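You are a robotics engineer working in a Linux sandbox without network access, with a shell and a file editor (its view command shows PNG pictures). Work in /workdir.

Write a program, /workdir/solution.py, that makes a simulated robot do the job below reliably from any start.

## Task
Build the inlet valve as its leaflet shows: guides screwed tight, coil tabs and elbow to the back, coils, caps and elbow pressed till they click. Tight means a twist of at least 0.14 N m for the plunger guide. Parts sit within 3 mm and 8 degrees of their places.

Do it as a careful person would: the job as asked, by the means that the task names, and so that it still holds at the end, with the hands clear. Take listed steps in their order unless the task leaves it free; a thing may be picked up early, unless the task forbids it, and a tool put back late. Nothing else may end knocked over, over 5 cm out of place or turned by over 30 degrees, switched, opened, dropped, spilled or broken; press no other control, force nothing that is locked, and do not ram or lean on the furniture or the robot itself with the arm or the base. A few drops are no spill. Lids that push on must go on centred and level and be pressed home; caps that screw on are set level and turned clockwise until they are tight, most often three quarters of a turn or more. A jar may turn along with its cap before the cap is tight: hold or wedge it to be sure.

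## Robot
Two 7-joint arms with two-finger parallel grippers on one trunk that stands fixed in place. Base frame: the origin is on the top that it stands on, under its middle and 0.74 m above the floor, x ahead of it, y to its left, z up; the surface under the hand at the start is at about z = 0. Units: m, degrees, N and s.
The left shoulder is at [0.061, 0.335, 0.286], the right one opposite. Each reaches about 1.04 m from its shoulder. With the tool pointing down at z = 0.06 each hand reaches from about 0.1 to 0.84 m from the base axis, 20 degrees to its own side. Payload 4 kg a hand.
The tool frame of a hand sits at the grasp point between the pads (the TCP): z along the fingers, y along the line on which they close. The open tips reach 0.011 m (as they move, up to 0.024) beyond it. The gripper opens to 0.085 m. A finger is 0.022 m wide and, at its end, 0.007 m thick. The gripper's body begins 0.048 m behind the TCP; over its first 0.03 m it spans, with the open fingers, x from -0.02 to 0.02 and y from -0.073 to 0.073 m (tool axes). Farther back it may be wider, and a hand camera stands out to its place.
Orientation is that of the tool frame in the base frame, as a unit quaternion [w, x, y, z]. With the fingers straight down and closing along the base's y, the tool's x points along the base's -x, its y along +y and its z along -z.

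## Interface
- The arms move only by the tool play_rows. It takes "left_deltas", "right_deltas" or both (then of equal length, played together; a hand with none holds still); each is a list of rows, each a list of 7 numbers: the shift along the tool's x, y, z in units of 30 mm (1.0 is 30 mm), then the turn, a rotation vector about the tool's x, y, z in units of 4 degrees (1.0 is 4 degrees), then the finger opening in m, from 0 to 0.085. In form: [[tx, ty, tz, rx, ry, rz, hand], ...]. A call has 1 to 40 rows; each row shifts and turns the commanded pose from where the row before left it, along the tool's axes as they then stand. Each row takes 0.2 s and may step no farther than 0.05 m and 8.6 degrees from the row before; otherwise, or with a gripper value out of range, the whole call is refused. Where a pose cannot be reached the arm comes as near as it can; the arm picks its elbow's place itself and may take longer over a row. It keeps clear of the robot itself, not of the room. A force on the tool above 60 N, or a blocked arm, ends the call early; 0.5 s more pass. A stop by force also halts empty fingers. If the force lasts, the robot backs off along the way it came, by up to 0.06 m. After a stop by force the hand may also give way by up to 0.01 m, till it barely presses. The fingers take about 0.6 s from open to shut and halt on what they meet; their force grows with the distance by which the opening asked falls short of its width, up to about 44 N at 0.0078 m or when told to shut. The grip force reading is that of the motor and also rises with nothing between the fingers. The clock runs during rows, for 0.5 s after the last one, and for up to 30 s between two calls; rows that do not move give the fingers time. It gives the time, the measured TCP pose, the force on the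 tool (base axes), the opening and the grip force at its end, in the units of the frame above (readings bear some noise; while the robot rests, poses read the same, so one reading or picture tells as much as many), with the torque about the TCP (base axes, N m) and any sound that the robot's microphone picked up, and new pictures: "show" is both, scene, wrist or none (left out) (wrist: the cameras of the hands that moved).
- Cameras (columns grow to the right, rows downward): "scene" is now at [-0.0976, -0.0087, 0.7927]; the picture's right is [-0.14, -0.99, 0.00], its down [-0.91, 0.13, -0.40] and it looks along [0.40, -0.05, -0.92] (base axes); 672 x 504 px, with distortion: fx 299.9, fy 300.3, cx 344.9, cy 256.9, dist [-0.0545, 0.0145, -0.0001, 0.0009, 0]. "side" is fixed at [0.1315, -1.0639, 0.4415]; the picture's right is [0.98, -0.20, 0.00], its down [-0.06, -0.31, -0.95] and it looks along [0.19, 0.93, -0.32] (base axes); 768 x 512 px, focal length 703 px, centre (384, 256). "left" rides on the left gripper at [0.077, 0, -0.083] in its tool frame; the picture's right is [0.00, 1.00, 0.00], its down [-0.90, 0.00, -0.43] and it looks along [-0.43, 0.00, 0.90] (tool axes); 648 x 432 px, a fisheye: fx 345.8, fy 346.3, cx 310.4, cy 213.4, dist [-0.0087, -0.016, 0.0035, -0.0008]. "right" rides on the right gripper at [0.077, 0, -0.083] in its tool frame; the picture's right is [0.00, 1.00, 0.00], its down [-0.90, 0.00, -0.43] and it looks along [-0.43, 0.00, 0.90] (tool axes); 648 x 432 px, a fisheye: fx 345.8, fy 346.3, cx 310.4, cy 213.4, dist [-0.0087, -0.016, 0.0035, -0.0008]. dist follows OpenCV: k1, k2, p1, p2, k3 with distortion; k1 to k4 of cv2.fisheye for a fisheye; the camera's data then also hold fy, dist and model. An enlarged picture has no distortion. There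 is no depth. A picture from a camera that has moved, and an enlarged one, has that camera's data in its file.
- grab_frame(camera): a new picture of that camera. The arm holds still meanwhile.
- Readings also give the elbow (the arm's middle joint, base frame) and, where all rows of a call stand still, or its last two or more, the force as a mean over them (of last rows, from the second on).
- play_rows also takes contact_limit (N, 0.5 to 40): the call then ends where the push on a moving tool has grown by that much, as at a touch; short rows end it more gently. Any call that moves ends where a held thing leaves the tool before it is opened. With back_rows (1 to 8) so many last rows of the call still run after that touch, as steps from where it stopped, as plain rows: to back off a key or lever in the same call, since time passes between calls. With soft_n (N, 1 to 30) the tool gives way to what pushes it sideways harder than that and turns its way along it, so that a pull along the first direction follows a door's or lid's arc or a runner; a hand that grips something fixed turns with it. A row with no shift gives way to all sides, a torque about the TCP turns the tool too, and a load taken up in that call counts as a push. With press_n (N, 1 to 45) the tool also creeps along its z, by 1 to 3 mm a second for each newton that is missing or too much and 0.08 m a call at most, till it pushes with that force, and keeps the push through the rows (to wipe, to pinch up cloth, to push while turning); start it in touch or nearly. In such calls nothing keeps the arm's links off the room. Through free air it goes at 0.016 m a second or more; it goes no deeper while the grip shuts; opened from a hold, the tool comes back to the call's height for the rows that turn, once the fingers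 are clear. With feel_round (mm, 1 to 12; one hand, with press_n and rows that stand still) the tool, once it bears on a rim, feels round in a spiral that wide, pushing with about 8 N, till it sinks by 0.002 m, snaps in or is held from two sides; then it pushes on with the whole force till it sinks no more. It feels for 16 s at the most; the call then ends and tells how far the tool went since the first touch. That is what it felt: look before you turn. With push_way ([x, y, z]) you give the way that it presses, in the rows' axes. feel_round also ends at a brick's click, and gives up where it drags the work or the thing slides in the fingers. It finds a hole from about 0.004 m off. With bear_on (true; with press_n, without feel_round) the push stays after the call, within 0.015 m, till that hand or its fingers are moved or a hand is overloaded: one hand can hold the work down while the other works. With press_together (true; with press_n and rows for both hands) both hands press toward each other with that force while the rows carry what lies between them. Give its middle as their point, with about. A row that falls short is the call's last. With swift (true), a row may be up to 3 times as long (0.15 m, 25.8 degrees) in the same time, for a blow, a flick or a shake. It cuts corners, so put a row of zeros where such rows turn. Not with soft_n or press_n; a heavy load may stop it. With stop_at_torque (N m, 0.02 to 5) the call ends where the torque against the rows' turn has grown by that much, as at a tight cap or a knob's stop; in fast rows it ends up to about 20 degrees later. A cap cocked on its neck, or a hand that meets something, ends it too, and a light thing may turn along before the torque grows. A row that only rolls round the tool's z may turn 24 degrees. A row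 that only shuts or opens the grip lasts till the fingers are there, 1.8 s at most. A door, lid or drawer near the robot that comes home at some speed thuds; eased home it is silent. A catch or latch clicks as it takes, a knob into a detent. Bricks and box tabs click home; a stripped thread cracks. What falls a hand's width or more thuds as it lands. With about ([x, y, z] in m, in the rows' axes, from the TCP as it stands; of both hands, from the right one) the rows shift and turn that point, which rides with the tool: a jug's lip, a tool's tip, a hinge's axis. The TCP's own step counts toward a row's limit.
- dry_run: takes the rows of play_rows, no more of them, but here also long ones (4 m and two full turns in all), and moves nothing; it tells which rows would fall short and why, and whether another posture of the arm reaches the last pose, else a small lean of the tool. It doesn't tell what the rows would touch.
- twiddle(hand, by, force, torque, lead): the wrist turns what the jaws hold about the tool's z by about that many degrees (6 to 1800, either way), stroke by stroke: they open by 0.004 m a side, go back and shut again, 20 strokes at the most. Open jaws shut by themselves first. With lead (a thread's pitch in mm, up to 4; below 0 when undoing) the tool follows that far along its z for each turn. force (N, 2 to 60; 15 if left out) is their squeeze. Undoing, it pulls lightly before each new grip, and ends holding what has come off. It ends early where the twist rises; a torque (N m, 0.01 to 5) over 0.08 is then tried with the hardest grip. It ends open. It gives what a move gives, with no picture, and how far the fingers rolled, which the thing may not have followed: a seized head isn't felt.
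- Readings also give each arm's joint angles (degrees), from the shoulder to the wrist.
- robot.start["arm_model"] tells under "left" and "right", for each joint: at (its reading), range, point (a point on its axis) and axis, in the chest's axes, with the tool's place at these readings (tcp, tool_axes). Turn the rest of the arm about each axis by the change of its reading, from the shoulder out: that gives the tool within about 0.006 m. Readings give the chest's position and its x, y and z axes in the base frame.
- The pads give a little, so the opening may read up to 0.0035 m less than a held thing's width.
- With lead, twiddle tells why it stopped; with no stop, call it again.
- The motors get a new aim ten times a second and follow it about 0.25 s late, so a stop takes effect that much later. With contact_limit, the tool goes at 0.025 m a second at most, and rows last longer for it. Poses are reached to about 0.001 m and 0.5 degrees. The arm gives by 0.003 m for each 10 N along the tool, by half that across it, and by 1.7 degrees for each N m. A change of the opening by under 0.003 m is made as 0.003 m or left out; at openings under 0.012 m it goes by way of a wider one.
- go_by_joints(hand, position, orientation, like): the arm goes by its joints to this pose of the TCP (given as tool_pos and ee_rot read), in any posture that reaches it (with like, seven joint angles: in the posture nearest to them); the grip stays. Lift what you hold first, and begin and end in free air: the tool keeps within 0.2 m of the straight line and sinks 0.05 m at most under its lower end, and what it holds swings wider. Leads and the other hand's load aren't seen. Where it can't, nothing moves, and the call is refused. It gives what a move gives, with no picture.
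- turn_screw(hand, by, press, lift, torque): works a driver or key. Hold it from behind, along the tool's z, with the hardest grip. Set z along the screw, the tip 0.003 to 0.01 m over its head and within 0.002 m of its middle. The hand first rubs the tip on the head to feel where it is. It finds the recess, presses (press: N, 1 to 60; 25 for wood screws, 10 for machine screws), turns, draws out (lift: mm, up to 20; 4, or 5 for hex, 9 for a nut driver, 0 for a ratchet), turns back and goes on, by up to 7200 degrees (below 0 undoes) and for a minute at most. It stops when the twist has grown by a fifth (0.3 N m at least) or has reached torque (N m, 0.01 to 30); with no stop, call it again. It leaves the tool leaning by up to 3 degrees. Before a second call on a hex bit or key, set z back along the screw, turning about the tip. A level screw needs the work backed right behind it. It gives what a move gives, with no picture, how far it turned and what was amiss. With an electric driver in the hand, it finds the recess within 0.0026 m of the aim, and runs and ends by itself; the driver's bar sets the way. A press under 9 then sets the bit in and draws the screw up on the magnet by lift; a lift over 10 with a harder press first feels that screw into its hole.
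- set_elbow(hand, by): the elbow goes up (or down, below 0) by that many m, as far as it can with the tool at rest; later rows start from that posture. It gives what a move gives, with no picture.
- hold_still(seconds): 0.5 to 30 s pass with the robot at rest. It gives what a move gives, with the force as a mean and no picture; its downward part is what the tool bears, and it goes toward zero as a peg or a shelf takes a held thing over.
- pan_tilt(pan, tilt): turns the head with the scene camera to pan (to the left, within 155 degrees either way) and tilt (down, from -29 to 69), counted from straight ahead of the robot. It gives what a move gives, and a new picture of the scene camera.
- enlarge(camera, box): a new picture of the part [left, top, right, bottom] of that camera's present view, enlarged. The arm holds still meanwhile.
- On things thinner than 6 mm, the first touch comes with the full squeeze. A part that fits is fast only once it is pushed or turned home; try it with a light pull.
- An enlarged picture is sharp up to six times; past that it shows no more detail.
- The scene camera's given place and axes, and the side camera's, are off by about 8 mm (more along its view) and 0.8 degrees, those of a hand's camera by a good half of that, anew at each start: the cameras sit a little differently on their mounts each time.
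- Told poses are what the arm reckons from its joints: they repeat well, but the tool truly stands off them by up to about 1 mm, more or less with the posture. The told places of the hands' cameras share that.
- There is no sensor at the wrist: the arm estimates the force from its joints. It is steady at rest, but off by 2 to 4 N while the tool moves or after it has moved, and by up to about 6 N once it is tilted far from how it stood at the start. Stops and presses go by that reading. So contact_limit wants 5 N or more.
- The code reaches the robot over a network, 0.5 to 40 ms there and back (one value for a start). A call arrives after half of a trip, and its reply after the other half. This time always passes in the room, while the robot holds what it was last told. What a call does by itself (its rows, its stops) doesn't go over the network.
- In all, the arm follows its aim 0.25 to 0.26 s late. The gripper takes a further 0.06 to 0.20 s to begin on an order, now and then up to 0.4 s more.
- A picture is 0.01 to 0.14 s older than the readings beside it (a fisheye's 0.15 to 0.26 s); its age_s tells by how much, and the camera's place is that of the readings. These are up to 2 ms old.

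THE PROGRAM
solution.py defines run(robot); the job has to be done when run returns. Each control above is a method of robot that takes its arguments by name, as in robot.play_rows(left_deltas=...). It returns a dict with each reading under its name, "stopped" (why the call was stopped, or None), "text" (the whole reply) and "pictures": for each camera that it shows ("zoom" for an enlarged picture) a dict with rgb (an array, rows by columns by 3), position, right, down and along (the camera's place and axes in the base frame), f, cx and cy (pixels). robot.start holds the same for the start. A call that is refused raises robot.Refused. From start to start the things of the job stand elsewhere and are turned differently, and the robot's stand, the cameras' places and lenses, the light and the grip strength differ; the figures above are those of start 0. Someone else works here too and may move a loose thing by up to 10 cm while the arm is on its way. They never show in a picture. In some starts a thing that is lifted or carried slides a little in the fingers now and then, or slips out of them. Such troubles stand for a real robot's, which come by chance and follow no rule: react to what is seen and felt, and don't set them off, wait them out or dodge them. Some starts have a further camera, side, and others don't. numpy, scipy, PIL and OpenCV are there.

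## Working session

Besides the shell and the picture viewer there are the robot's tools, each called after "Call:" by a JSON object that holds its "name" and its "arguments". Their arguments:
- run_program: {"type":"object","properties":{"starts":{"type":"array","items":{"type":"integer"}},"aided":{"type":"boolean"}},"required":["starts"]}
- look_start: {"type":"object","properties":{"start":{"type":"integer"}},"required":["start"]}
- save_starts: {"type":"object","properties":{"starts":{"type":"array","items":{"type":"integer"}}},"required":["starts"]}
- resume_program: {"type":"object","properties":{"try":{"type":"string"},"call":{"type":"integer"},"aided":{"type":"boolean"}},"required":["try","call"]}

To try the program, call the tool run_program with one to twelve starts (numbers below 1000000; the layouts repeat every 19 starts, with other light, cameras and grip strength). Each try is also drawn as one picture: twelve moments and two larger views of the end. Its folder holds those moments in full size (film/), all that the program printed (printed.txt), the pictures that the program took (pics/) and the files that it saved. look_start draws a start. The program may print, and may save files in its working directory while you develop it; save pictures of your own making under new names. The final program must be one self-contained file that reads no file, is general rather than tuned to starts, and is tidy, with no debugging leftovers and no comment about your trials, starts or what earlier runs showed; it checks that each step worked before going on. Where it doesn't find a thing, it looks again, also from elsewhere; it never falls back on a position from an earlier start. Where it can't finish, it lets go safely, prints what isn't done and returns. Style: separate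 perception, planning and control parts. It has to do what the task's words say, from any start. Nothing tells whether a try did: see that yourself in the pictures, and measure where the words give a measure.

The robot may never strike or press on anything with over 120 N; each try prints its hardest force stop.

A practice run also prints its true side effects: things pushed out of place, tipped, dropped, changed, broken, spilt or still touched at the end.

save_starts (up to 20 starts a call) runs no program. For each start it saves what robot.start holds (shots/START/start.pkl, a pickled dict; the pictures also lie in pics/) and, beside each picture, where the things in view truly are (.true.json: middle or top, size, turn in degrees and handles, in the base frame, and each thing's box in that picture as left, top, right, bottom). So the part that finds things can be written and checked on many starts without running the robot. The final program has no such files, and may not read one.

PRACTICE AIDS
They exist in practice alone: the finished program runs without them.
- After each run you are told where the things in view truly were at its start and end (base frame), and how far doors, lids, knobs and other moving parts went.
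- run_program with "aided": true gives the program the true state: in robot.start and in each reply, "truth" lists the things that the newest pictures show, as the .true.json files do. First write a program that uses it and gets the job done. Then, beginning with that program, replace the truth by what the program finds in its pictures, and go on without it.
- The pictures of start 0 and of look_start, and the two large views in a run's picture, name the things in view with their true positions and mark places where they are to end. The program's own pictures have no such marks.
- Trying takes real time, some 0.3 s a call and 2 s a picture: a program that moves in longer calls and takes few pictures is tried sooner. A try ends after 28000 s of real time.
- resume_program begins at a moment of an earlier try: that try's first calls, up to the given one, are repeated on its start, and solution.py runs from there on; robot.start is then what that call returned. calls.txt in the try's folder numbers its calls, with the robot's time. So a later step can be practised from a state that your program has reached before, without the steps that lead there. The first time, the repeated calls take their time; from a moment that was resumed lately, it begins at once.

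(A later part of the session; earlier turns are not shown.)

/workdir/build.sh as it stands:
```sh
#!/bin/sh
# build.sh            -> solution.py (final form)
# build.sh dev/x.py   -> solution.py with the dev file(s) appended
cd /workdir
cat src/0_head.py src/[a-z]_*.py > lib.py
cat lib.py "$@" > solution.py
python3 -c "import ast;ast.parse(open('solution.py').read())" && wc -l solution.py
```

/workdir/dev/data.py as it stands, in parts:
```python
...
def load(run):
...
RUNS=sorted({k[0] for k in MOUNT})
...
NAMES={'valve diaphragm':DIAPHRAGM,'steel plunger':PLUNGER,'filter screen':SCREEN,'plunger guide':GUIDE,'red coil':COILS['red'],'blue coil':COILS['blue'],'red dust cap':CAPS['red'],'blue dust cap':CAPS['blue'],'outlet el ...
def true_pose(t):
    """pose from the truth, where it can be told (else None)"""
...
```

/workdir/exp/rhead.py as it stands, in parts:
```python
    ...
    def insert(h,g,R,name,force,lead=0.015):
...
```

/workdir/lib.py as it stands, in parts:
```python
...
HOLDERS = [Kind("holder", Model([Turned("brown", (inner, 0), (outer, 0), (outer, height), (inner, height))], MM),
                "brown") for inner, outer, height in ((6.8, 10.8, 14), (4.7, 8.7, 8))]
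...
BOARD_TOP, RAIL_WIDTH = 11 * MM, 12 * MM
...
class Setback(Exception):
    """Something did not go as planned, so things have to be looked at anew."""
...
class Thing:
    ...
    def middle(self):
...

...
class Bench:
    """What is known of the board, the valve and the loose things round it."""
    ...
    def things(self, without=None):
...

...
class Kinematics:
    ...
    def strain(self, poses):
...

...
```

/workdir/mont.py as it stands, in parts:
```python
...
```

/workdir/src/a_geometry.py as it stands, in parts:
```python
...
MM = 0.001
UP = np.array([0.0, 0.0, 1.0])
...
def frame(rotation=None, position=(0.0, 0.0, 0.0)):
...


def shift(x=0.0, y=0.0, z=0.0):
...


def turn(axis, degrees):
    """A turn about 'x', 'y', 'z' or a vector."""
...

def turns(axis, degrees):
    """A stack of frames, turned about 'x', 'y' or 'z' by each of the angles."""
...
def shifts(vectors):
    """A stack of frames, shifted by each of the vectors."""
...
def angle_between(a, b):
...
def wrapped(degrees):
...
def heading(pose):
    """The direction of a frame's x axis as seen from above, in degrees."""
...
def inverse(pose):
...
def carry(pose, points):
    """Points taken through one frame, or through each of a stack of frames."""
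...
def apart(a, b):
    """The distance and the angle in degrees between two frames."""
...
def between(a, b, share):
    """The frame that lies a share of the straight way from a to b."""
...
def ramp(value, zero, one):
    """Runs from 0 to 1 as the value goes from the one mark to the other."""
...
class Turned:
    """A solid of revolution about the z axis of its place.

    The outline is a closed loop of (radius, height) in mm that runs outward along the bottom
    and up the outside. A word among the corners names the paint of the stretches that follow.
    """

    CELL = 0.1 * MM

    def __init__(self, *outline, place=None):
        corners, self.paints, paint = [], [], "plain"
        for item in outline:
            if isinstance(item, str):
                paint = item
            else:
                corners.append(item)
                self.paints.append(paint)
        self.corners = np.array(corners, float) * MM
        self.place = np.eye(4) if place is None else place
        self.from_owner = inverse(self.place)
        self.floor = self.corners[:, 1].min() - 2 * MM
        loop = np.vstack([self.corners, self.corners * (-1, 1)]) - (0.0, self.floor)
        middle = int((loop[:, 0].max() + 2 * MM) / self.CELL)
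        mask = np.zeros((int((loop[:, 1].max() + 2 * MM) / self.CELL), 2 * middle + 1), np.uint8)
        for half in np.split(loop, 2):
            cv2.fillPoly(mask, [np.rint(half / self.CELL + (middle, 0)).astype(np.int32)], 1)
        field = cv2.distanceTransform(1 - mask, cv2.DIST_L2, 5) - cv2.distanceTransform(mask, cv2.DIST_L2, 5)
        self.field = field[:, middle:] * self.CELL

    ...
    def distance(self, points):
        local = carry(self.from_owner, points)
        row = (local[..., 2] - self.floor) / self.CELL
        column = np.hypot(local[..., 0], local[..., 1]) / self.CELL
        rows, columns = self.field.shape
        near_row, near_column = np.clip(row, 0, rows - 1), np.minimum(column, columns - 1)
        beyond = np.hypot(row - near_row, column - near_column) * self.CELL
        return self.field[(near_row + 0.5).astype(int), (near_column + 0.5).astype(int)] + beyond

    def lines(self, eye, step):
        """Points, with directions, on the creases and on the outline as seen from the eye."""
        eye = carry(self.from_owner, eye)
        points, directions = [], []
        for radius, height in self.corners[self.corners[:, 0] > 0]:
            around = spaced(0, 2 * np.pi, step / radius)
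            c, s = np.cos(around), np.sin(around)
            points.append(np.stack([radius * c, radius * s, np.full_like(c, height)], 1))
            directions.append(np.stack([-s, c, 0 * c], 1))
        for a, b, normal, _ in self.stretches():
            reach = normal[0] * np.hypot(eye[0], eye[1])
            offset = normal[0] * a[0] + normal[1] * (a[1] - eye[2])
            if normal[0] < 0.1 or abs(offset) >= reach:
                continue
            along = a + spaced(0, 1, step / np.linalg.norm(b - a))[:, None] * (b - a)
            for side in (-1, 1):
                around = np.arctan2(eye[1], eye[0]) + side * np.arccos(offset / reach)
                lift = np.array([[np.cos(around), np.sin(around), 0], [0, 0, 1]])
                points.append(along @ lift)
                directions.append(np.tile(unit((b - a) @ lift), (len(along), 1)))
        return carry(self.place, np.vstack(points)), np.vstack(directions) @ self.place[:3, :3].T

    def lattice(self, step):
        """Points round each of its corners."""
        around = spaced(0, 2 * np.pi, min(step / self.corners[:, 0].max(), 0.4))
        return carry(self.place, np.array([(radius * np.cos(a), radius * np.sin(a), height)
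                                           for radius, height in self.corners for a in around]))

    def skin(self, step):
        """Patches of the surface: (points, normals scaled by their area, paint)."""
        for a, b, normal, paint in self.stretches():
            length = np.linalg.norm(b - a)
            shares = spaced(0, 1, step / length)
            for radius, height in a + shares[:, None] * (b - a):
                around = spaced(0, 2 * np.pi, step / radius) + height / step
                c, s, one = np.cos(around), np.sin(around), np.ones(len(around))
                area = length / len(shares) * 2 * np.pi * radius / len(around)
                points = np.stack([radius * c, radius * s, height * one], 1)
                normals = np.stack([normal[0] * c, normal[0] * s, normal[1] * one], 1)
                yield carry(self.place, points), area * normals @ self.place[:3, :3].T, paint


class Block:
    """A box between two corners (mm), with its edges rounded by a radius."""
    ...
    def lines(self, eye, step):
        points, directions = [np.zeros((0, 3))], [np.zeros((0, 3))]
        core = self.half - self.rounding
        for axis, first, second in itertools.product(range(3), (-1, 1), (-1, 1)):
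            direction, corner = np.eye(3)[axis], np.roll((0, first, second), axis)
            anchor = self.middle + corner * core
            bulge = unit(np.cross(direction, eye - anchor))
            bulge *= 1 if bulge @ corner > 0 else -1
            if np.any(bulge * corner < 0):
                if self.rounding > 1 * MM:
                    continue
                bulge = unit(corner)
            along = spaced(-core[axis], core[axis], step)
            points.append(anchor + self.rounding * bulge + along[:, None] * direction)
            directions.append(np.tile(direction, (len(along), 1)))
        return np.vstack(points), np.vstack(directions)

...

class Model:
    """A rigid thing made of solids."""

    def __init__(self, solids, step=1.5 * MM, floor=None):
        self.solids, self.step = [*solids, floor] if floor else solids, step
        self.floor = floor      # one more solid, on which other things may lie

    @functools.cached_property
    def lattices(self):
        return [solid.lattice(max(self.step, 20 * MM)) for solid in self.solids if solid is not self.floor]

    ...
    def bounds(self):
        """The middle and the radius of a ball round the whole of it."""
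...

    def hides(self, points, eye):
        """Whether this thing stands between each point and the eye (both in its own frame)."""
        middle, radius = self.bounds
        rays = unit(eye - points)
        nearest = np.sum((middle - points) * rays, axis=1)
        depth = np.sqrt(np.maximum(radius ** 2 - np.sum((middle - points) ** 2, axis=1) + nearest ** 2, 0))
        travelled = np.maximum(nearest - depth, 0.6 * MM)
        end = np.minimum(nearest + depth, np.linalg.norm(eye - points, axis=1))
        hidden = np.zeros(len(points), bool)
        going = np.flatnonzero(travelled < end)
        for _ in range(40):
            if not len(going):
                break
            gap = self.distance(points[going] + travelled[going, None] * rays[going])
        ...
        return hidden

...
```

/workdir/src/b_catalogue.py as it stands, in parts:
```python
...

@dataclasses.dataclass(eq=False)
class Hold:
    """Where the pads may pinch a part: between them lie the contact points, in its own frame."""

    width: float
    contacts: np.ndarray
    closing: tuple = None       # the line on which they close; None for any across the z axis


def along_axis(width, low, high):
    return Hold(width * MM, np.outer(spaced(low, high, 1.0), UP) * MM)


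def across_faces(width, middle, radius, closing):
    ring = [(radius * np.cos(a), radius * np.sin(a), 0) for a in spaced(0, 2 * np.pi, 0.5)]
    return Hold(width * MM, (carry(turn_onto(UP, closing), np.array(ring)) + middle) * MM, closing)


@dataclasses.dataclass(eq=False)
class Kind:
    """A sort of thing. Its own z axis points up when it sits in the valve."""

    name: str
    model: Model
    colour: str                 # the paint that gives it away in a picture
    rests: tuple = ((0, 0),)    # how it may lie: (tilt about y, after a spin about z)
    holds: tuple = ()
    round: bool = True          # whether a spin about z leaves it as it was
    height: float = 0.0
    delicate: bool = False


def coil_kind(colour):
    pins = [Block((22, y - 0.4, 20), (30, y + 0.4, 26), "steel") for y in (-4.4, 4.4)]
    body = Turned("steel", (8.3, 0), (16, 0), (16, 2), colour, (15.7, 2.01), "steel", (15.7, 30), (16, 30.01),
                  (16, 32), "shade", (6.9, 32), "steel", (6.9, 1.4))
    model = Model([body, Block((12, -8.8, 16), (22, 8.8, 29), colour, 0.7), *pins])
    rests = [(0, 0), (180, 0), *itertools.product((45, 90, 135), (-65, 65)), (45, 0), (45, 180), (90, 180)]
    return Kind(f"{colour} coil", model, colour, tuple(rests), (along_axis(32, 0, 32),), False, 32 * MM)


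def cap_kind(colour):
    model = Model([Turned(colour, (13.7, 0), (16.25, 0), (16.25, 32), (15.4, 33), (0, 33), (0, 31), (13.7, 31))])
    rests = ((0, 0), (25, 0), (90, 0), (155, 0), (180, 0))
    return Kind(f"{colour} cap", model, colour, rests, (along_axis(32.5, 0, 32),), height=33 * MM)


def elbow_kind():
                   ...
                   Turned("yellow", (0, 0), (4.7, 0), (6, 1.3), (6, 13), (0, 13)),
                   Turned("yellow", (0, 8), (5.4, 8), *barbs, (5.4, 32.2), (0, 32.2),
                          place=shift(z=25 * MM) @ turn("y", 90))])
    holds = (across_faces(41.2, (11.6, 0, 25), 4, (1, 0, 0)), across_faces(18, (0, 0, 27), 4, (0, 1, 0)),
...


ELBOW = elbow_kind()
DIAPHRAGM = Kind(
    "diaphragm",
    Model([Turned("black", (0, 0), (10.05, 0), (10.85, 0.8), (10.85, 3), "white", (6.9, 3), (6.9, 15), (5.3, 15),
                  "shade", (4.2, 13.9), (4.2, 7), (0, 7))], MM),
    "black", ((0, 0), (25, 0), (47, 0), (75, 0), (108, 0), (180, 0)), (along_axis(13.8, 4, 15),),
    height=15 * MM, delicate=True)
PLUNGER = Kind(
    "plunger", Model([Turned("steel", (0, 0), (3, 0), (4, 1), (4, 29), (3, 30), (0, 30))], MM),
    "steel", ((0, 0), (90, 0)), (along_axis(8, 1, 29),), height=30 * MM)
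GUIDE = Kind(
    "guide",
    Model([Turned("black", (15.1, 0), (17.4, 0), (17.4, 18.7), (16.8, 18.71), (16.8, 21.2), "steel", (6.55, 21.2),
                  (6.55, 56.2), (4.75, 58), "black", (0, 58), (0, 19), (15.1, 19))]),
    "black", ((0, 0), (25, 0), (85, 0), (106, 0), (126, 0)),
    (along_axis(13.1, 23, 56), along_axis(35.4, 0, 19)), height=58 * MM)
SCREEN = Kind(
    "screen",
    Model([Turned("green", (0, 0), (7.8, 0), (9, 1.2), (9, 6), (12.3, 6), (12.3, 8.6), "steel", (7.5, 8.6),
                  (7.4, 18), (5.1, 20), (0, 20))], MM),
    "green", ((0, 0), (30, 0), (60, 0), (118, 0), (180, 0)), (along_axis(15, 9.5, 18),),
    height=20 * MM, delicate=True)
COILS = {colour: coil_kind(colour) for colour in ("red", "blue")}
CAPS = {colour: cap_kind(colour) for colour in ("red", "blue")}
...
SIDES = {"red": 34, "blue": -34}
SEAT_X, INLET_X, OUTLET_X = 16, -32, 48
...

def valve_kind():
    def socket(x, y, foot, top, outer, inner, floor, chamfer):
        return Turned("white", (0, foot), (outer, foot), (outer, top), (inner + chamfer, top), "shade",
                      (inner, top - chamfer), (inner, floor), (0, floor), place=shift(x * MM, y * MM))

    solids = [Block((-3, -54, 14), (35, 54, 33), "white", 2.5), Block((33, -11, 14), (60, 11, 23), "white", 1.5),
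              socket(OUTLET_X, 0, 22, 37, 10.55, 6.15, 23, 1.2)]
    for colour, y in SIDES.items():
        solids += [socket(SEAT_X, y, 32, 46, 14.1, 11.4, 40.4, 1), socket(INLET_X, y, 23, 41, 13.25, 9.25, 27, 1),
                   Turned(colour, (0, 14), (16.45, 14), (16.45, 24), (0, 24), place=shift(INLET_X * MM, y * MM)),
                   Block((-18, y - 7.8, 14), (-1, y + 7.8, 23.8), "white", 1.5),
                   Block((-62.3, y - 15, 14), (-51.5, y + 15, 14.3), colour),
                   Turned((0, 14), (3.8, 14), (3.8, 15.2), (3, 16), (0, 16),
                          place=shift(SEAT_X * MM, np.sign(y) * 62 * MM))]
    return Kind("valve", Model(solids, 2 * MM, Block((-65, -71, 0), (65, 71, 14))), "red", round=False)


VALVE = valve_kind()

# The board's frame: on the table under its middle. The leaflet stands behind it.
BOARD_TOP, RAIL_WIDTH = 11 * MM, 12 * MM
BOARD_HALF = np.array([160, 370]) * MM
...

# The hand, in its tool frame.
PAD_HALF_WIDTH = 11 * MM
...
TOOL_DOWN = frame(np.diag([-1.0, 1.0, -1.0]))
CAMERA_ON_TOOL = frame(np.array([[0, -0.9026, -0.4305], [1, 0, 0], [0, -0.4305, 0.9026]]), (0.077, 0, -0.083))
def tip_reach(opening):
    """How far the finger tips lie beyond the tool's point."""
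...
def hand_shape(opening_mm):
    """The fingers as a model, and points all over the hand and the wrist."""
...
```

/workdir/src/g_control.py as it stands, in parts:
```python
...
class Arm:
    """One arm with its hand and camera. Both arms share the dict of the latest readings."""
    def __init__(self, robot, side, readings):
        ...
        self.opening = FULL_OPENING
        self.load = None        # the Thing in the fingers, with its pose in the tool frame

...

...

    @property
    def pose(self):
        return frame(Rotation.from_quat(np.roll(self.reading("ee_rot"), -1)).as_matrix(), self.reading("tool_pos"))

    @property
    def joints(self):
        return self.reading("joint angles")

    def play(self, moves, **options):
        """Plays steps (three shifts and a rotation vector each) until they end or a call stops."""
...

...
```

```bash
cd /workdir && python3 - <<'E'
def sub(path, old, new, count=1):
    s=open(path).read(); assert s.count(old)>=1, (path, old); open(path,'w').write(s.replace(old,new,count))
sub('src/a_geometry.py','''class Model:
    """A rigid thing made of solids."""
''','''class Placed:
    """A solid moved to another place."""

    def __init__(self, solid, place):
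        self.solid, self.place, self.from_owner = solid, place, inverse(place)

    def distance(self, points):
        return self.solid.distance(carry(self.from_owner, points))

    def lines(self, eye, step):
        points, directions = self.solid.lines(carry(self.from_owner, eye), step)
        return carry(self.place, points), directions @ self.place[:3, :3].T

    def lattice(self, step):
        return carry(self.place, self.solid.lattice(step))

    def skin(self, step):
        for points, normals, paint in self.solid.skin(step):
            yield carry(self.place, points), normals @ self.place[:3, :3].T, paint


class Cloud:
    """Points in small clusters, each with a ball round it."""

    def __init__(self, points):
        groups = [points]
        while len(groups[0]) > 32:
            groups = [half for group in groups
                      for half in np.array_split(group[np.argsort(group[:, np.ptp(group, axis=0).argmax()])], 2)]
        self.points = np.array([np.resize(group, groups[0].shape) for group in groups])
        self.middles = (self.points.min(1) + self.points.max(1)) / 2
        self.radii = np.linalg.norm(self.points - self.middles[:, None], axis=-1).max(1)

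    def lowest(self, poses):
        return (poses[..., 2, :3] @ self.points.reshape(-1, 3).T).min(-1) + poses[..., 2, 3]

    def clearance(self, poses, obstacles, enough=15 * MM):
        """For each pose of the cloud, its least distance from any (model, pose), up to what is enough."""
        gaps = np.full(len(poses), enough)
        for model, pose in obstacles:
            local = inverse(pose) @ poses
            middles = carry(local, self.middles)
            which, cluster = np.nonzero(np.linalg.norm(middles - model.bounds[0], axis=-1) - self.radii
                                        < model.bounds[1] + enough)
            for solid in model.solids if len(which) else ():
                near = solid.distance(middles[which, cluster]) - self.radii[cluster] < gaps[which] + 2 * MM
                points = carry(local[which[near]], self.points[cluster[near]])
                np.minimum.at(gaps, which[near], solid.distance(points).min(1))
        return gaps


class Model:
    """A rigid thing made of solids."""
''')
# Turned without its own place
s=open('src/a_geometry.py').read()
s=s.replace('''"""A solid of revolution about the z axis of its place.''','''"""A solid of revolution about the z axis.''')
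s=s.replace('def __init__(self, *outline, place=None):','def __init__(self, *outline):')
s=s.replace('''        self.place = np.eye(4) if place is None else place
        self.from_owner = inverse(self.place)
        self.floor''','''        self.floor''')
s=s.replace('''        local = carry(self.from_owner, points)
        row = (local[..., 2] - self.floor) / self.CELL
        column = np.hypot(local[..., 0], local[..., 1]) / self.CELL''','''        row = (points[..., 2] - self.floor) / self.CELL
        column = np.hypot(points[..., 0], points[..., 1]) / self.CELL''')
s=s.replace('''        eye = carry(self.from_owner, eye)
        points, directions = [], []''','''        points, directions = [], []''')
s=s.replace('return carry(self.place, np.vstack(points)), np.vstack(directions) @ self.place[:3, :3].T','return np.vstack(points), np.vstack(directions)')
s=s.replace('''        return carry(self.place, np.array([(radius * np.cos(a), radius * np.sin(a), height)
                                           for radius, height in self.corners for a in around]))''','''        return np.array([(radius * np.cos(a), radius * np.sin(a), z) for radius, z in self.corners for a in around])''')
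s=s.replace('yield carry(self.place, points), area * normals @ self.place[:3, :3].T, paint\n\n\nclass Block','yield points, area * normals, paint\n\n\nclass Block')
open('src/a_geometry.py','w').write(s)
c='src/b_catalogue.py'
sub(c,'''                   Turned("yellow", (0, 8), (5.4, 8), *barbs, (5.4, 32.2), (0, 32.2),
                          place=shift(z=25 * MM) @ turn("y", 90))])''','''                   Placed(Turned("yellow", (0, 8), (5.4, 8), *barbs, (5.4, 32.2), (0, 32.2)),
                          shift(z=25 * MM) @ turn("y", 90))])''')
s=open(c).read(); a=s.index('def valve_kind'); b=s.index('VALVE = valve_kind()')
s=s[:a]+'''def valve_kind():
    def at(x, y, *outline):
        return Placed(Turned(*outline), shift(x * MM, y * MM))

    def socket(foot, top, outer, inner, floor, chamfer):
        return ("white", (0, foot), (outer, foot), (outer, top), (inner + chamfer, top), "shade",
                (inner, top - chamfer), (inner, floor), (0, floor))

    solids = [Block((-3, -54, 14), (35, 54, 33), "white", 2.5), Block((33, -11, 14), (60, 11, 23), "white", 1.5),
              at(OUTLET_X, 0, *socket(22, 37, 10.55, 6.15, 23, 1.2))]
    for colour, y in SIDES.items():
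        solids += [at(SEAT_X, y, *socket(32, 46, 14.1, 11.4, 40.4, 1)),
                   at(INLET_X, y, *socket(23, 41, 13.25, 9.25, 27, 1)),
                   at(INLET_X, y, colour, (0, 14), (16.45, 14), (16.45, 24), (0, 24)),
                   at(SEAT_X, np.sign(y) * 62, (0, 14), (3.8, 14), (3.8, 15.2), (3, 16), (0, 16)),
                   Block((-18, y - 7.8, 14), (-1, y + 7.8, 23.8), "white", 1.5),
                   Block((-62.3, y - 15, 14), (-51.5, y + 15, 14.3), colour)]
    return Kind("valve", Model(solids, 2 * MM, Block((-65, -71, 0), (65, 71, 14))), "red", round=False)


'''+s[b:]
a=s.index('@dataclasses.dataclass(eq=False)\nclass Step'); b=s.index('# The hand, in its tool frame.')
s=s[:a]+'''@dataclasses.dataclass(eq=False)
class Step:
    """One part of the leaflet: where the part ends in the valve, and how it gets there."""

    kind: Kind
    where: str
    home: np.ndarray
    clear: float                # how far above its home it is free of all that it goes over or into
    entry: float                # how far above its home the close fit begins
    proud: float                # how far above its home it may stay when it is only set in
    lean: float                 # how far the hand may lean from upright to set it in
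    fastening: str              # None, "click" or "screw"

    def __str__(self):
        return f"{self.kind.name} ({self.where})"


def leaflet():
    def step(kind, where, place, heights, lean, fastening=None):
        return Step(kind, where, shifts(np.array(place) * MM), *np.array(heights) * MM, lean, fastening)

    def pair(kinds, where, x, z, *rest):
        return [step(kinds[colour] if isinstance(kinds, dict) else kinds, f"{colour} {where}", (x, y, z), *rest)
                for colour, y in SIDES.items()]

    return [step(ELBOW, "outlet", (OUTLET_X, 0, 25), (12, 12, 7), 65, "click"),
            *pair(DIAPHRAGM, "seat", SEAT_X, 40.4, (6, 6, 1.5), 85),
            *pair(PLUNGER, "seat", SEAT_X, 47.4, (8, 8, 1.5), 70),
            *pair(GUIDE, "seat", SEAT_X, 37.8, (40, 21, 6.5), 0, "screw"),
            *pair(COILS, "seat", SEAT_X, 59.2, (37, 37, 6), 0, "click"),
            *pair(SCREEN, "inlet", INLET_X, 34.3, (7, 7, 1.5), 85),
            *pair(CAPS, "inlet", INLET_X, 24.2, (30, 19, 7), 0, "click")]


LEAFLET = leaflet()


@functools.lru_cache(maxsize=None)
def valve_with(steps):
    """The valve with the parts of these steps at home in it."""
    bare = [solid for solid in VALVE.model.solids if solid is not VALVE.model.floor]
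    parts = [Placed(solid, step.home) for step in steps for solid in step.kind.model.solids]
    return dataclasses.replace(VALVE, model=Model(bare + parts, VALVE.model.step, VALVE.model.floor))


'''+s[b:]
open(c,'w').write(s)
sub(c,'''    rests: tuple = ((0, 0),)    # how it may lie: (tilt about y, after a spin about z)''','''    rests: tuple = ((0, 0),)    # how it may lie, handiest first: (tilt about y, after a spin about z)''')
sub(c,'''[(0, 0), (180, 0), *itertools.product((45, 90, 135), (-65, 65)), (45, 0), (45, 180), (90, 180)]''','''[(0, 0), *itertools.product((90, 45, 135), (-65, 65)), (45, 0), (45, 180), (90, 180), (180, 0)]''')
sub(c,'((0, 0), (25, 0), (90, 0), (155, 0), (180, 0))','((0, 0), (90, 0), (25, 0), (155, 0), (180, 0))')
sub(c,'((0, 0), (25, 0), (47, 0), (75, 0), (108, 0), (180, 0))','((0, 0), (108, 0), (25, 0), (47, 0), (75, 0), (180, 0))')
sub(c,'((0, 0), (25, 0), (85, 0), (106, 0), (126, 0))','((0, 0), (106, 0), (25, 0), (85, 0), (126, 0))')
sub(c,'((0, 0), (30, 0), (60, 0), (118, 0), (180, 0))','((0, 0), (60, 0), (30, 0), (118, 0), (180, 0))')
E
cat > src/f_planning.py <<'E'


@functools.lru_cache(maxsize=None)
def bare_hand(opening_mm):
    return Cloud(hand_shape(opening_mm)[1])


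def hand_cloud(opening, load=None):
    """Points all over the hand, and over the part that it carries (a Thing in the tool frame)."""
    if load is None:
        return bare_hand(round(opening / MM))
    return Cloud(np.vstack([hand_shape(round(opening / MM))[1], carry(load.pose, load.kind.model.skin(3 * MM)[0])]))


def lean(poses):
    """How far the tool points away from straight down."""
    return angle_between(poses[..., :3, 2], -UP)


def camera_place(tool):
    return (tool @ CAMERA_ON_TOOL)[..., :3, 3]


def raised(poses, height):
    return shift(z=height) @ poses


def share_hidden(blinds, target, size, eye):
    around = target + size * np.vstack([np.eye(3), -np.eye(3)[:2], np.zeros(3)]) / 2
    return np.mean(np.any([np.zeros(len(around))] + [
        model.hides(carry(inverse(pose), around), carry(inverse(pose), eye)) for model, pose in blinds], axis=0))


def vantage(arm, bench, target, distance, slant, seen_from=(), size=20 * MM):
    """A tool pose from which the hand camera sees the target beside the fingers, or None.

    slant is the wanted angle between the line of sight and the vertical; seen_from lists the
    places of earlier views, which the new one should differ from.
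    """
    spot = carry(CAMERA_ON_TOOL, distance * turn("x", 12)[:3, 2])
    own_slant = angle_between(spot - CAMERA_ON_TOOL[:3, 3], UP)
    headings, slants = (grid.ravel() for grid in np.meshgrid(range(0, 360, 15), slant + np.arange(-24, 25, 12)))
    poses = shifts(target) @ turns("z", headings) @ turns("y", own_slant - slants) @ TOOL_DOWN @ shifts(-spot)
    eyes = camera_place(poses)
    cost = arm.kinematics.strain(poses) + np.abs(slants - slant) / 20
    cost += angle_between(poses[:, :3, 0], arm.pose[:3, 0]) / 200
    for eye in seen_from:
        cost += 3 * ramp(angle_between(eyes - target, eye - target), 40, 0)
    cost[arm.cloud.clearance(poses, bench.obstacles(arm.side)) < 12 * MM] = np.inf
    tried = [i for i in np.argsort(cost)[:16] if np.isfinite(cost[i])]
    blinds = bench.blinds(target, size)
    best = min(tried, key=lambda i: cost[i] + 3 * share_hidden(blinds, target, size, eyes[i]), default=None)
    return None if best is None else poses[best]


def route(arm, bench, goal):
    """The legs of a way to the goal: straight if that is short and free, else up, across and down."""
    start, obstacles, cloud = arm.pose, bench.obstacles(arm.side), arm.cloud
    way = np.array(arm.kinematics.way(start, arm.joints, goal))
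    margin = min(12 * MM, cloud.clearance(np.array([start, goal]), obstacles).min() - 1 * MM)
    short = np.all(np.less(apart(start, goal), (30 * MM, 20)))
    for floor in [0.0] * short + list(np.arange(0.06, 0.34, 0.025)):
        rise, *across = [raised(pose, max(floor - cloud.lowest(pose), 0)) for pose in (start, *way)]
        if cloud.clearance(np.array(stepped([rise, *across], 15 * MM, 8)), obstacles).min() >= margin:
            return [[rise], across, [goal]]
    raise Setback("no free way for the hand")


def stepped(poses, stride, swing):
    """The poses after the first, with enough more between them to keep each step small."""
    result = []
    for a, b in zip(poses, poses[1:]):
        distance, angle = apart(a, b)
        count = max(1, int(np.ceil(max(distance / stride, angle / swing))))
        result += [between(a, b, (i + 1) / count) for i in range(count)]
    return result


def room_for(poses, width, obstacles, spares=(16, 10, 6)):
    """The best opening for a hand that comes down to each pose and shuts on a width, and what that costs."""
    def gaps(opening, heights):
        return np.min([hand_cloud(opening).clearance(raised(poses, z * MM), obstacles, 8 * MM) for z in heights], 0)

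    shut = gaps(width, [0])
    costs = []
    for spare in spares:
        gap = np.minimum(shut, gaps(width + spare * MM, (0, 15, 35)))
        costs.append(np.where(gap > 0.8 * MM, 2 * ramp(gap, 4 * MM, 0.5 * MM) ** 2, np.inf) + (6 / spare) ** 2)
    return width + np.array(spares)[np.argmin(costs, 0)] * MM, np.min(costs, 0)


@functools.lru_cache(maxsize=None)
def pinches(hold):
    """Tool poses that put the pads on a hold, in the part's frame, as [approach, pad place]; and their costs."""
    closing = np.array(hold.closing or (0, 1, 0), float)
    down = -UP if abs(closing[2]) < 0.5 else np.array([1.0, 0, 0])
    base = frame(np.array([np.cross(closing, down), closing, down]).T, hold.contacts.mean(0))
    tip = tip_reach(hold.width)
    places = shifts([(x * MM, 0, depth * MM - tip) for x in range(-12, 13, 2) for depth in np.arange(-8, 16, 1.0)])
    grips = (base @ turns("y", range(-180, 180, 5)))[:, None] @ places
    contacts = carry(inverse(grips), hold.contacts)
    covered = (np.abs(contacts[..., 0]) < PAD_HALF_WIDTH - MM) & (np.abs(contacts[..., 2] - tip + 18 * MM) < 17 * MM)
    count = covered.sum(-1)
    off_centre = np.abs((contacts[..., 0] * covered).sum(-1)) / np.maximum(count, 1) / PAD_HALF_WIDTH
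    return grips, np.where(count >= 3, 4 * ramp(count, 12, 2) ** 2 + ramp(count, 24, 8) + off_centre, np.inf)


def grasps(thing, hold, bench, goal_lean):
    """Ways to pinch a thing by one hold that clear the ground and the thing itself: tool poses and costs.

    goal_lean(grips) tells which pinches can also serve where the thing is to go.
    """
    grips, costs = pinches(hold)
    up = thing.pose[2, :3]
    if hold.closing is not None:
        variants = [grips, grips @ turn("z", 180)]
    else:
        spins = range(0, 360, 15) if abs(up[2]) > 0.99 else np.degrees(np.arctan2(up[1], up[0])) + np.array([0, 180])
        variants = [turn("z", spin) @ grips for spin in spins]
    ground = carry(thing.pose, thing.kind.model.skin(2 * MM)[0])[:, 2].min()
    hand = hand_cloud(hold.width + 1.6 * MM)
    for grips in variants:
        tools = thing.pose @ grips[:, 0]
        usable = (lean(tools) < 76) & (np.abs(tools[:, 2, 1]) < 0.35) & goal_lean(grips[:, 0])
        for row in np.flatnonzero(usable):
            places = thing.pose @ grips[row]
            room = hand.lowest(tools[row]) + places[:, 2, 3] - tools[row, 2, 3] - ground
            cost = costs[row] + np.where(room > 0.8 * MM, 2 * ramp(room, 4 * MM, 0.5 * MM) ** 2, np.inf)
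            yield grips[row], cost + (lean(tools[row]) / 65) ** 4 + 3 * abs(tools[row, 2, 1])
E
```

```text
(no output)
```

```bash
cd /workdir && python3 - <<'E'
s=open('src/f_planning.py').read(); a=s.index('def room_for')
open('src/f_planning.py','w').write(s[:a].rstrip()+'\n')
E
cat > src/f_plans.py <<'E'


# The hand camera's line of sight to the pads.
SIGHT = Cloud(np.linspace(CAMERA_ON_TOOL[:3, 3], (0.02, 0, 0), 24))


@dataclasses.dataclass(eq=False)
class Plan:
    """How an arm takes a thing and where it puts it."""

    arm: "Arm"
    grip: np.ndarray            # the tool's pose in the thing's frame
    width: float
    opening: float
    goal: np.ndarray            # the thing's pose when it is let go
    release: float
    cost: float


def tightness(gap):
    """What it costs to pass something by so little."""
    return np.where(gap > 0.8 * MM, 2 * ramp(gap, 3 * MM, 0.5 * MM) ** 2, np.inf)


def room_for(poses, width, obstacles, own=()):
    """The best opening for a hand that comes down to each pose and shuts on a width, and what that costs."""
    def gaps(opening, chosen, heights, obstacles):
        stack = np.vstack([raised(poses[chosen], z * MM) for z in heights])
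        return hand_cloud(opening).clearance(stack, obstacles, 4 * MM).reshape(len(heights), -1).min(0)

    shut = tightness(gaps(width, slice(None), [0], obstacles))
    openings, costs = np.zeros(len(poses)), np.full(len(poses), np.inf)
    for spare, penalty in ((16 * MM, 0.0), (10 * MM, 0.4), (6.5 * MM, 1.0)):
        chosen = np.flatnonzero(costs > shut + penalty)
        if len(chosen):
            cost = np.maximum(shut[chosen], tightness(gaps(width + spare, chosen, (0, 15, 35), [*obstacles, *own])))
            openings[chosen[cost + penalty < costs[chosen]]] = width + spare
            costs[chosen] = np.minimum(costs[chosen], cost + penalty)
    return openings, costs + 0.7 * (SIGHT.clearance(poses, obstacles, 4 * MM) < 3 * MM)


def clears_itself(kind, grips, width):
    """Whether the pads can shut without the hand meeting any other part of the thing."""
    hand, own = hand_cloud(width + 2 * MM), [(kind.model, np.eye(4))]
    return np.minimum(hand.clearance(grips, own, MM), hand.clearance(grips @ shift(z=MM), own, MM)) > 0.3 * MM


@functools.lru_cache(maxsize=None)
def pinch_frame(hold, sign, approach):
    """The tool's axes at the middle of a hold, turned about the closing line by the approach."""
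    closing = sign * np.array(hold.closing or (0, 1, 0), float)
    down = -UP if abs(closing[2]) < 0.5 else np.array([1.0, 0, 0])
    return frame(np.array([np.cross(closing, down), closing, down]).T, hold.contacts.mean(0)) @ turn("y", approach)


@functools.lru_cache(maxsize=None)
def pinches(kind, hold, sign, approach):
    """Tool poses in the part's frame that put the pads on a hold from one direction, and their costs."""
    tip = tip_reach(hold.width)
    grips = pinch_frame(hold, sign, approach) @ shifts(
        [(x * MM, 0, depth * MM - tip) for x in range(-16, 17, 2) for depth in range(-12, 16)])
    contacts = carry(inverse(grips), hold.contacts)
    covered = (np.abs(contacts[..., 0]) < PAD_HALF_WIDTH - MM) & (np.abs(contacts[..., 2] - tip + 18 * MM) < 17.5 * MM)
    count = covered.sum(-1)
    off_centre = np.abs((contacts[..., 0] * covered).sum(-1)) / np.maximum(count, 1) / PAD_HALF_WIDTH
    costs = 4 * ramp(count, min(12, len(hold.contacts)), 2) ** 2 + ramp(count, 22, 6) + off_centre
    usable = count >= 3
    usable[usable] = clears_itself(kind, grips[usable], hold.width)
    return grips[usable], costs[usable]


def grasps(thing, goal, most_lean, surroundings):
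    """(grip, width, cost) for each direction from which a thing can be taken and also put at the goal."""
    up, kind = thing.pose[2, :3], thing.kind
    ground = carry(thing.pose, kind.model.skin(2 * MM)[0])[:, 2].min()
    for rank, hold in enumerate(kind.holds):
        if hold.closing is not None:
            sides = [(0, 1), (0, -1)]
        elif abs(up[2]) > 0.99:
            sides = [(spin, 1) for spin in range(0, 360, 15)]
        else:
            sides = [(np.degrees(np.arctan2(up[1], up[0])) + spin, 1) for spin in (0, 180)]
        hand = hand_cloud(hold.width)
        tips = np.array([(x, y, tip_reach(hold.width)) for x in np.linspace(-1, 1, 5) * PAD_HALF_WIDTH
                         for y in (hold.width / 2 + MM, hold.width / 2 + 6 * MM)])
        for (spin, sign), approach in itertools.product(sides, range(-180, 180, 10 if len(sides) > 2 else 5)):
            axes = turns("z", spin) @ pinch_frame(hold, sign, approach)
            here, there = thing.pose @ axes, goal @ axes
            if lean(here) > 76 or lean(there) > most_lean + 3 or max(abs(here[2, 1]), abs(there[2, 1])) > 0.35:
                continue
            grips, costs = pinches(kind, hold, sign, approach)
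            grips = turns("z", spin) @ grips
            above = hand.lowest(here) + (thing.pose @ grips)[:, 2, 3] - here[2, 3] - ground
            costs = costs + tightness(above) + tightness(surroundings(carry(goal @ grips, tips)).min(1))
            if len(costs) and np.isfinite(costs.min()):
                leaning = sum(0.3 * (angle > 4) + (angle / 70) ** 3 for angle in (lean(here), lean(there)))
                yield grips[costs.argmin()], hold.width, costs.min() + leaning + 3 * abs(here[2, 1]) + rank


def plan_move(arms, bench, thing, goals, goal_costs, most_lean, dice):
    """The best way for any of the arms to bring a thing to one of the goals, which differ in place and heading."""
    def surroundings(points):
        solid = bench.valve.kind.model.distance(carry(inverse(bench.valve.pose), points))
        return np.minimum(solid, points[..., 2] - BOARD_TOP)

    found = list(grasps(thing, goals[0], most_lean, surroundings))
    if not found:
        return None
    grips, widths, costs = (np.array(column) for column in zip(*found))
    picks, places = thing.pose @ grips, goals @ grips[:, None]
    costs = (costs + dice(len(costs)))[:, None] + goal_costs + dice(len(goals))
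    costs += np.abs(wrapped(heading(places @ turn("z", 90)) - heading(picks @ turn("z", 90))[:, None])) / 400
    costs[~np.array([clears_itself(thing.kind, grip[None], width)[0] if not thing.kind.round else True
                     for grip, width in zip(grips, widths)])] = np.inf
    plans = []
    for arm in arms:
        total = costs + arm.kinematics.strain(picks)[:, None] + arm.kinematics.strain(places) + 0.5 * arm.parked
        obstacles, own = bench.obstacles(arm.side, thing), [(thing.kind.model, thing.pose)]
        openings, releases = np.full(len(picks), -1.0), np.full(total.shape, -1.0)
        for _ in range(40):
            rows, columns = np.unravel_index(np.argsort(total, axis=None)[:32], total.shape)
            if releases[rows[0], columns[0]] >= 0 or total[rows[0], columns[0]] >= min(
                    [np.inf] + [plan.cost for plan in plans]):
                break
            for width in set(widths[rows]):
                fresh = np.unique(rows[(openings[rows] < 0) & (widths[rows] == width)])
                if len(fresh):
                    openings[fresh], extra = room_for(picks[fresh], width, obstacles, own)
                    total[fresh] += extra[:, None]
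                fresh = (releases[rows, columns] < 0) & (widths[rows] == width) & np.isfinite(total[rows, columns])
                if fresh.any():
                    pairs = rows[fresh], columns[fresh]
                    releases[pairs], extra = room_for(places[pairs], width, obstacles)
                    total[pairs] += extra
        total[releases < 0] = np.inf
        row, column = np.unravel_index(total.argmin(), total.shape)
        if np.isfinite(total[row, column]):
            plans.append(Plan(arm, grips[row], widths[row], openings[row], goals[column], releases[row, column],
                              total[row, column]))
    return min(plans, key=lambda plan: plan.cost, default=None)


def plan_fitting(arms, bench, thing, step, dice):
    """The best way to take a thing from where it lies straight to its place in the valve, or None."""
    goals = bench.valve.pose @ step.home @ turns("z", range(0, 360, 15) if thing.kind.round else [0])
    return plan_move(arms, bench, thing, goals, 0.0, step.lean, dice)


def free_spots(arms, bench, thing):
    """Roomy spots on the board, on the thing's way to the valve and easy to reach; and their costs."""
    spots = carry(bench.board, np.array([(x, y, BOARD_TOP) for x in np.arange(-0.12, 0.11, 0.02)
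                                         for y in np.arange(-0.3, 0.31, 0.02)]))
    room = np.min([other.kind.model.distance(carry(inverse(other.pose), spots + 10 * MM * UP))
                   for other in bench.things(thing)], axis=0)
    upright = shifts(spots + 0.05 * UP)[:, None] @ turns("z", range(0, 360, 45)) @ TOOL_DOWN
    costs = np.min([arm.kinematics.strain(upright).min(1) for arm in arms], axis=0)
    costs += np.where(room > thing.radius + 5 * MM, 2 * ramp(room, 75 * MM, 25 * MM), np.inf)
    costs += np.linalg.norm(spots - thing.middle, axis=1) + np.linalg.norm(spots - bench.valve.middle, axis=1)
    chosen = []
    for index in np.argsort(costs):
        if np.isfinite(costs[index]) and all(np.linalg.norm(spots[index] - spots[i]) > 70 * MM for i in chosen):
            chosen.append(index)
    return spots[chosen[:8]], costs[chosen[:8]]


def plan_staging(arms, bench, thing, dice):
    """The best way to put a thing down on the board so that it is handier to take, or None."""
    spots, costs = free_spots(arms, bench, thing)
    headings = turns("z", range(0, 360, 20))
    for (tilt, spin), drop in itertools.product(thing.kind.rests[:2], (0, 5 * MM)) if len(spots) else ():
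        rest = turn("y", tilt) @ turn("z", spin) @ shifts(-thing.kind.model.bounds[0])
        rest = raised(rest, drop - bench.lowest(thing.kind, rest))
        goals = (shifts(spots)[:, None] @ headings @ rest).reshape(-1, 4, 4)
        plan = plan_move(arms, bench, thing, goals, np.repeat(costs, len(headings)), 76, dice)
        if plan:
            return plan
    return None
E
python3 - <<'E'
def sub(path, old, new, count=1):
    s=open(path).read(); assert s.count(old)>=1, (path, old); open(path,'w').write(s.replace(old,new,count))
sub('/workdir/src/f_plans.py','drop - bench.lowest(thing.kind, rest)','drop - thing.kind.model.lowest(rest)')
sub('/workdir/src/f_plans.py','carry(thing.pose, kind.model.skin(2 * MM)[0])[:, 2].min()','kind.model.lowest(thing.pose)')
sub('/workdir/src/a_geometry.py','''    def hides(self, points, eye):''','''    def lowest(self, pose):
        return min(carry(pose, solid.lattice(MM if isinstance(solid, Turned) else 1.0))[:, 2].min()
                   for solid in self.solids)

    def hides(self, points, eye):''')
sub('/workdir/src/a_geometry.py','''        return min(carry(pose, solid.lattice(MM if isinstance(solid, Turned) else 1.0))[:, 2].min()
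                   for solid in self.solids)
''','''        return carry(pose, np.vstack(self.lattices))[:, 2].min()
''')
sub('/workdir/src/g_control.py','''    def play(self''','''    @property
    def gap(self):
        return self.opening if self.load is None else self.held_width

    @property
    def cloud(self):
        return hand_cloud(self.gap, self.load)

    def play(self''')
sub('/workdir/src/g_control.py','''        self.load = None ''','''        self.parked = False
        self.held_width = 0.0
        self.load = None ''')
E
cat > dev/t_plan.py <<'E'
import sys; sys.path.insert(0,'dev')
from data import *
class R: pass
KINDS=[VALVE,ELBOW,*COILS.values(),*CAPS.values(),SCREEN,*HOLDERS,GUIDE,DIAPHRAGM,PLUNGER]
rows=pickle.load(open('dev/spots.pkl','rb'))
rb=R(); rb.start=pickle.load(open('shots/0/start.pkl','rb')); rd=dict(rb.start)
arms=[Arm(rb,s,rd) for s in ('left','right')]
def desc(p,th): return '%s %.0f/%.0f o%.0f/%.0f c%.1f'%(p.arm.side[0],lean(th.pose@p.grip),lean(p.goal@p.grip),(p.opening-p.width)*1e3,(p.release-p.width)*1e3,p.cost)
for r in sys.argv[1:] or RUNS:
    T=load(r)[0]['truth']; b=[t for t in T if 'board' in t['name']][0]['centre']; bench=Bench(shift(b[0],b[1])); bench.valve=Thing(VALVE,true_pose([t for t in T if t['name']=='valve body'][0]))
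    for t in T:
        if t['name'] in NAMES and t['name']!='valve body':
            c=[x for x in rows if x['run']==r and x['ok'] and x['tc']==t['centre'] and x['kind']!='holder']
            bench.loose.append(Thing(NAMES[t['name']],true_pose(t) if t['tilt']==0 else max(c,key=lambda x:x['sup']*x['score'])['pose']))
    for h,k in (((.019,.139),0),((-.114,-.123),1),((-.052,.186),0)): bench.loose.append(Thing(HOLDERS[k],shift(b[0]+h[0],b[1]+h[1],.011)))
    out=[]; t0=time.time(); dice=np.zeros
    for i,step in enumerate(LEAFLET):
        bench.valve.kind=valve_with(tuple(LEAFLET[:i])); th=[t for t in bench.loose if t.kind is step.kind][0]; s=step.kind.name[:6]+'(%.0f) '%th.tilt
        for k in range(3):
            p=plan_fitting(arms,bench,th,step,dice)
            if p: s+=desc(p,th); break
            p=plan_staging(arms,bench,th,dice)
            if not p: s+='FAIL %s'%th.middle.round(3); break
            s+='stage '+desc(p,th)+' -> '; th.pose=raised(p.goal,BOARD_TOP-th.kind.model.lowest(p.goal))
        bench.loose.remove(th)
        if not p or p.cost>2.5 or 'stage' in s or lean(th.pose@p.grip)>4: out.append(s)
    print(r,round(time.time()-t0,1),' | '.join(out))
E
sh build.sh; python3 dev/t_plan.py
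```

```text
1517 solution.py
017_start1 17.7 elbow(90) r 65/25 o16/16 c3.3 | diaphr(0) l 40/40 o16/16 c4.1 | diaphr(0) l 0/0 o16/16 c2.5 | plunge(87) stage l 22/65 o16/16 c6.0 -> r 10/10 o16/16 c1.0 | guide(100) stage r 45/55 o16/16 c3.6 -> l 0/0 o16/16 c0.1 | guide(107) stage r 67/40 o16/16 c3.5 -> l 0/0 o16/16 c0.1 | red co(0) stage r 40/40 o16/16 c1.4 -> stage r 30/30 o16/16 c1.0 -> stage r 30/30 o16/16 c1.0 ->  | screen(0) l 10/10 o16/16 c2.6 | blue c(0) stage r 30/30 o16/16 c1.2 -> r 0/0 o16/16 c2.1
018_start10 12.2 elbow(88) r 28/60 o16/16 c4.5 | diaphr(108) FAIL [0.152 0.28  0.009] | diaphr(0) l 0/0 o16/16 c2.5 | plunge(0) l 10/10 o16/16 c1.0 | guide(101) stage l 36/65 o16/16 c2.4 -> l 0/0 o16/16 c0.1 | guide(106) stage r 1/1 o16/16 c0.4 -> stage r 31/75 o16/16 c2.5 -> l 0/0 o16/16 c0.1 | screen(0) l 10/10 o16/16 c2.6 | red ca(91) stage l 44/45 o16/16 c1.6 -> stage l 30/30 o16/16 c1.0 -> stage l 30/30 o16/16 c1.0 -> 
018_start15 15.0 elbow(90) stage l 4/0 o16/16 c1.2 -> stage l 0/0 o16/16 c0.8 -> stage l 0/0 o16/16 c0.8 ->  | diaphr(0) r 0/0 o16/16 c2.5 | diaphr(0) r 10/10 o16/16 c4.0 | plunge(0) r 20/20 o16/16 c1.1 | guide(106) stage r 1/1 o16/16 c0.6 -> stage l 56/50 o16/16 c3.6 -> l 0/0 o16/16 c0.1 | guide(90) stage r 25/65 o16/16 c6.4 -> r 0/0 o16/16 c0.1 | red co(96) FAIL [ 0.144 -0.308  0.016] | red ca(0) stage r 10/10 o16/16 c1.0 -> r 0/0 o16/16 c0.0
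018_start6 11.3 elbow(92) r 62/30 o16/16 c3.2 | diaphr(0) r 10/10 o16/16 c3.8 | diaphr(0) l 0/0 o16/16 c2.5 | guide(106) stage r 1/2 o16/16 c1.6 -> stage l 1/1 o16/16 c0.2 -> stage l 1/1 o16/16 c0.2 ->  | guide(90) stage r 30/60 o6/16 c7.0 -> l 0/0 o16/16 c0.1 | red co(0) stage r 20/20 o6/16 c3.0 -> l 0/0 o16/16 c0.2
018_start9 13.1 elbow(89) r 49/40 o16/10 c4.1 | diaphr(109) FAIL [0.159 0.25  0.009] | diaphr(0) l 0/0 o16/16 c2.5 | plunge(88) stage l 23/65 o16/16 c6.7 -> l 0/0 o16/16 c0.3 | guide(102) FAIL [0.166 0.31  0.015] | guide(124) stage r 31/49 o10/16 c3.1 -> stage l 36/70 o16/16 c2.5 -> l 0/0 o16/16 c0.1 | red ca(91) stage r 36/55 o16/16 c1.8 -> stage r 20/20 o16/16 c0.9 -> stage r 20/20 o16/16 c0.9 -> 
019_start19 13.3 elbow(89) r 24/65 o16/10 c6.0 | diaphr(0) r 10/10 o16/16 c3.8 | diaphr(0) r 0/0 o16/16 c2.6 | plunge(0) l 30/30 o16/16 c1.3 | plunge(0) r 50/50 o16/16 c2.9 | guide(106) stage r 1/2 o16/16 c0.4 -> stage r 1/1 o16/16 c0.3 -> stage r 1/1 o16/16 c0.3 ->  | guide(102) stage r 47/55 o16/16 c2.6 -> l 0/0 o16/16 c0.1 | red co(0) stage r 30/30 o16/16 c1.1 -> stage r 30/30 o16/16 c1.0 -> stage r 30/30 o16/16 c1.0 ->  | screen(0) r 0/0 o16/16 c2.8
019_start23 7.4 elbow(93) r 63/30 o16/16 c3.7 | diaphr(47) r 47/0 o16/16 c3.2 | diaphr(0) r 10/10 o16/16 c4.1 | guide(107) stage r 18/19 o16/16 c1.9 -> stage r 1/1 o16/16 c0.3 -> stage r 1/1 o16/16 c0.3 ->  | guide(102) stage r 47/55 o16/16 c3.0 -> r 0/0 o16/16 c0.1
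019_start26 18.3 elbow(90) stage l 2/0 o16/16 c0.9 -> stage l 0/0 o16/16 c0.7 -> stage l 0/0 o16/16 c0.7 ->  | diaphr(0) l 0/0 o16/16 c2.5 | diaphr(0) r 0/0 o16/16 c2.5 | plunge(0) l 20/20 o16/16 c1.1 | guide(104) stage r 1/3 o16/16 c0.7 -> stage r 1/1 o16/16 c0.3 -> stage r 1/1 o16/16 c0.3 ->  | guide(115) stage r 60/55 o16/16 c4.4 -> l 0/0 o16/16 c0.1 | red co(0) stage r 50/50 o6/16 c5.9 -> l 0/0 o16/16 c0.2 | red ca(0) stage r 20/20 o16/16 c1.1 -> r 0/0 o16/16 c0.0 | blue c(0) stage r 20/20 o16/16 c1.0 -> stage l 20/20 o16/16 c0.9 -> r 0/0 o16/16 c2.1
019_start30 8.1 elbow(89) r 29/60 o16/16 c4.5 | diaphr(0) r 40/40 o16/16 c4.1 | diaphr(0) l 0/0 o16/16 c2.5 | plunge(0) r 10/10 o16/16 c1.0 | guide(105) stage r 0/1 o16/16 c0.5 -> stage r 36/70 o16/16 c2.2 -> l 0/0 o16/16 c0.1 | guide(106) stage l 36/70 o16/16 c2.6 -> l 0/0 o16/16 c0.1 | red ca(88) FAIL [0.152 0.384 0.017]
019_start32 9.3 elbow(90) stage r 2/0 o16/16 c1.0 -> stage r 0/0 o16/16 c0.8 -> stage r 0/0 o16/16 c0.8 ->  | diaphr(0) r 0/0 o16/16 c2.5 | diaphr(0) r 0/0 o16/16 c3.6 | guide(92) FAIL [0.171 0.335 0.018] | guide(90) stage l 10/26 o16/16 c1.6 -> stage r 36/70 o16/16 c2.4 -> l 0/0 o16/16 c0.1 | screen(0) r 40/40 o16/16 c3.1
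019_start35 11.8 elbow(89) stage l 2/0 o16/16 c1.1 -> stage l 0/0 o16/16 c0.9 -> stage l 0/0 o16/16 c0.9 ->  | diaphr(0) l 0/0 o16/16 c2.5 | diaphr(0) r 0/0 o16/16 c3.0 | guide(105) stage l 35/70 o16/16 c2.6 -> l 0/0 o16/16 c0.1 | guide(101) stage l 4/1 o16/16 c0.5 -> stage r 36/70 o16/16 c2.5 -> l 0/0 o16/16 c0.1 | red co(0) stage l 60/60 o16/16 c2.4 -> stage l 10/10 o16/16 c0.9 -> l 0/0 o16/16 c0.1
019_start36 7.5 elbow(90) r 65/25 o16/16 c3.4 | diaphr(0) r 0/0 o16/16 c2.5 | diaphr(0) r 10/10 o16/16 c4.0 | guide(94) stage l 49/45 o16/16 c5.7 -> r 0/0 o16/16 c0.1 | guide(108) stage r 38/70 o16/16 c2.7 -> l 0/0 o16/16 c0.1 | red co(43) stage l 3/40 o16/16 c0.9 -> r 0/0 o16/16 c1.5
```

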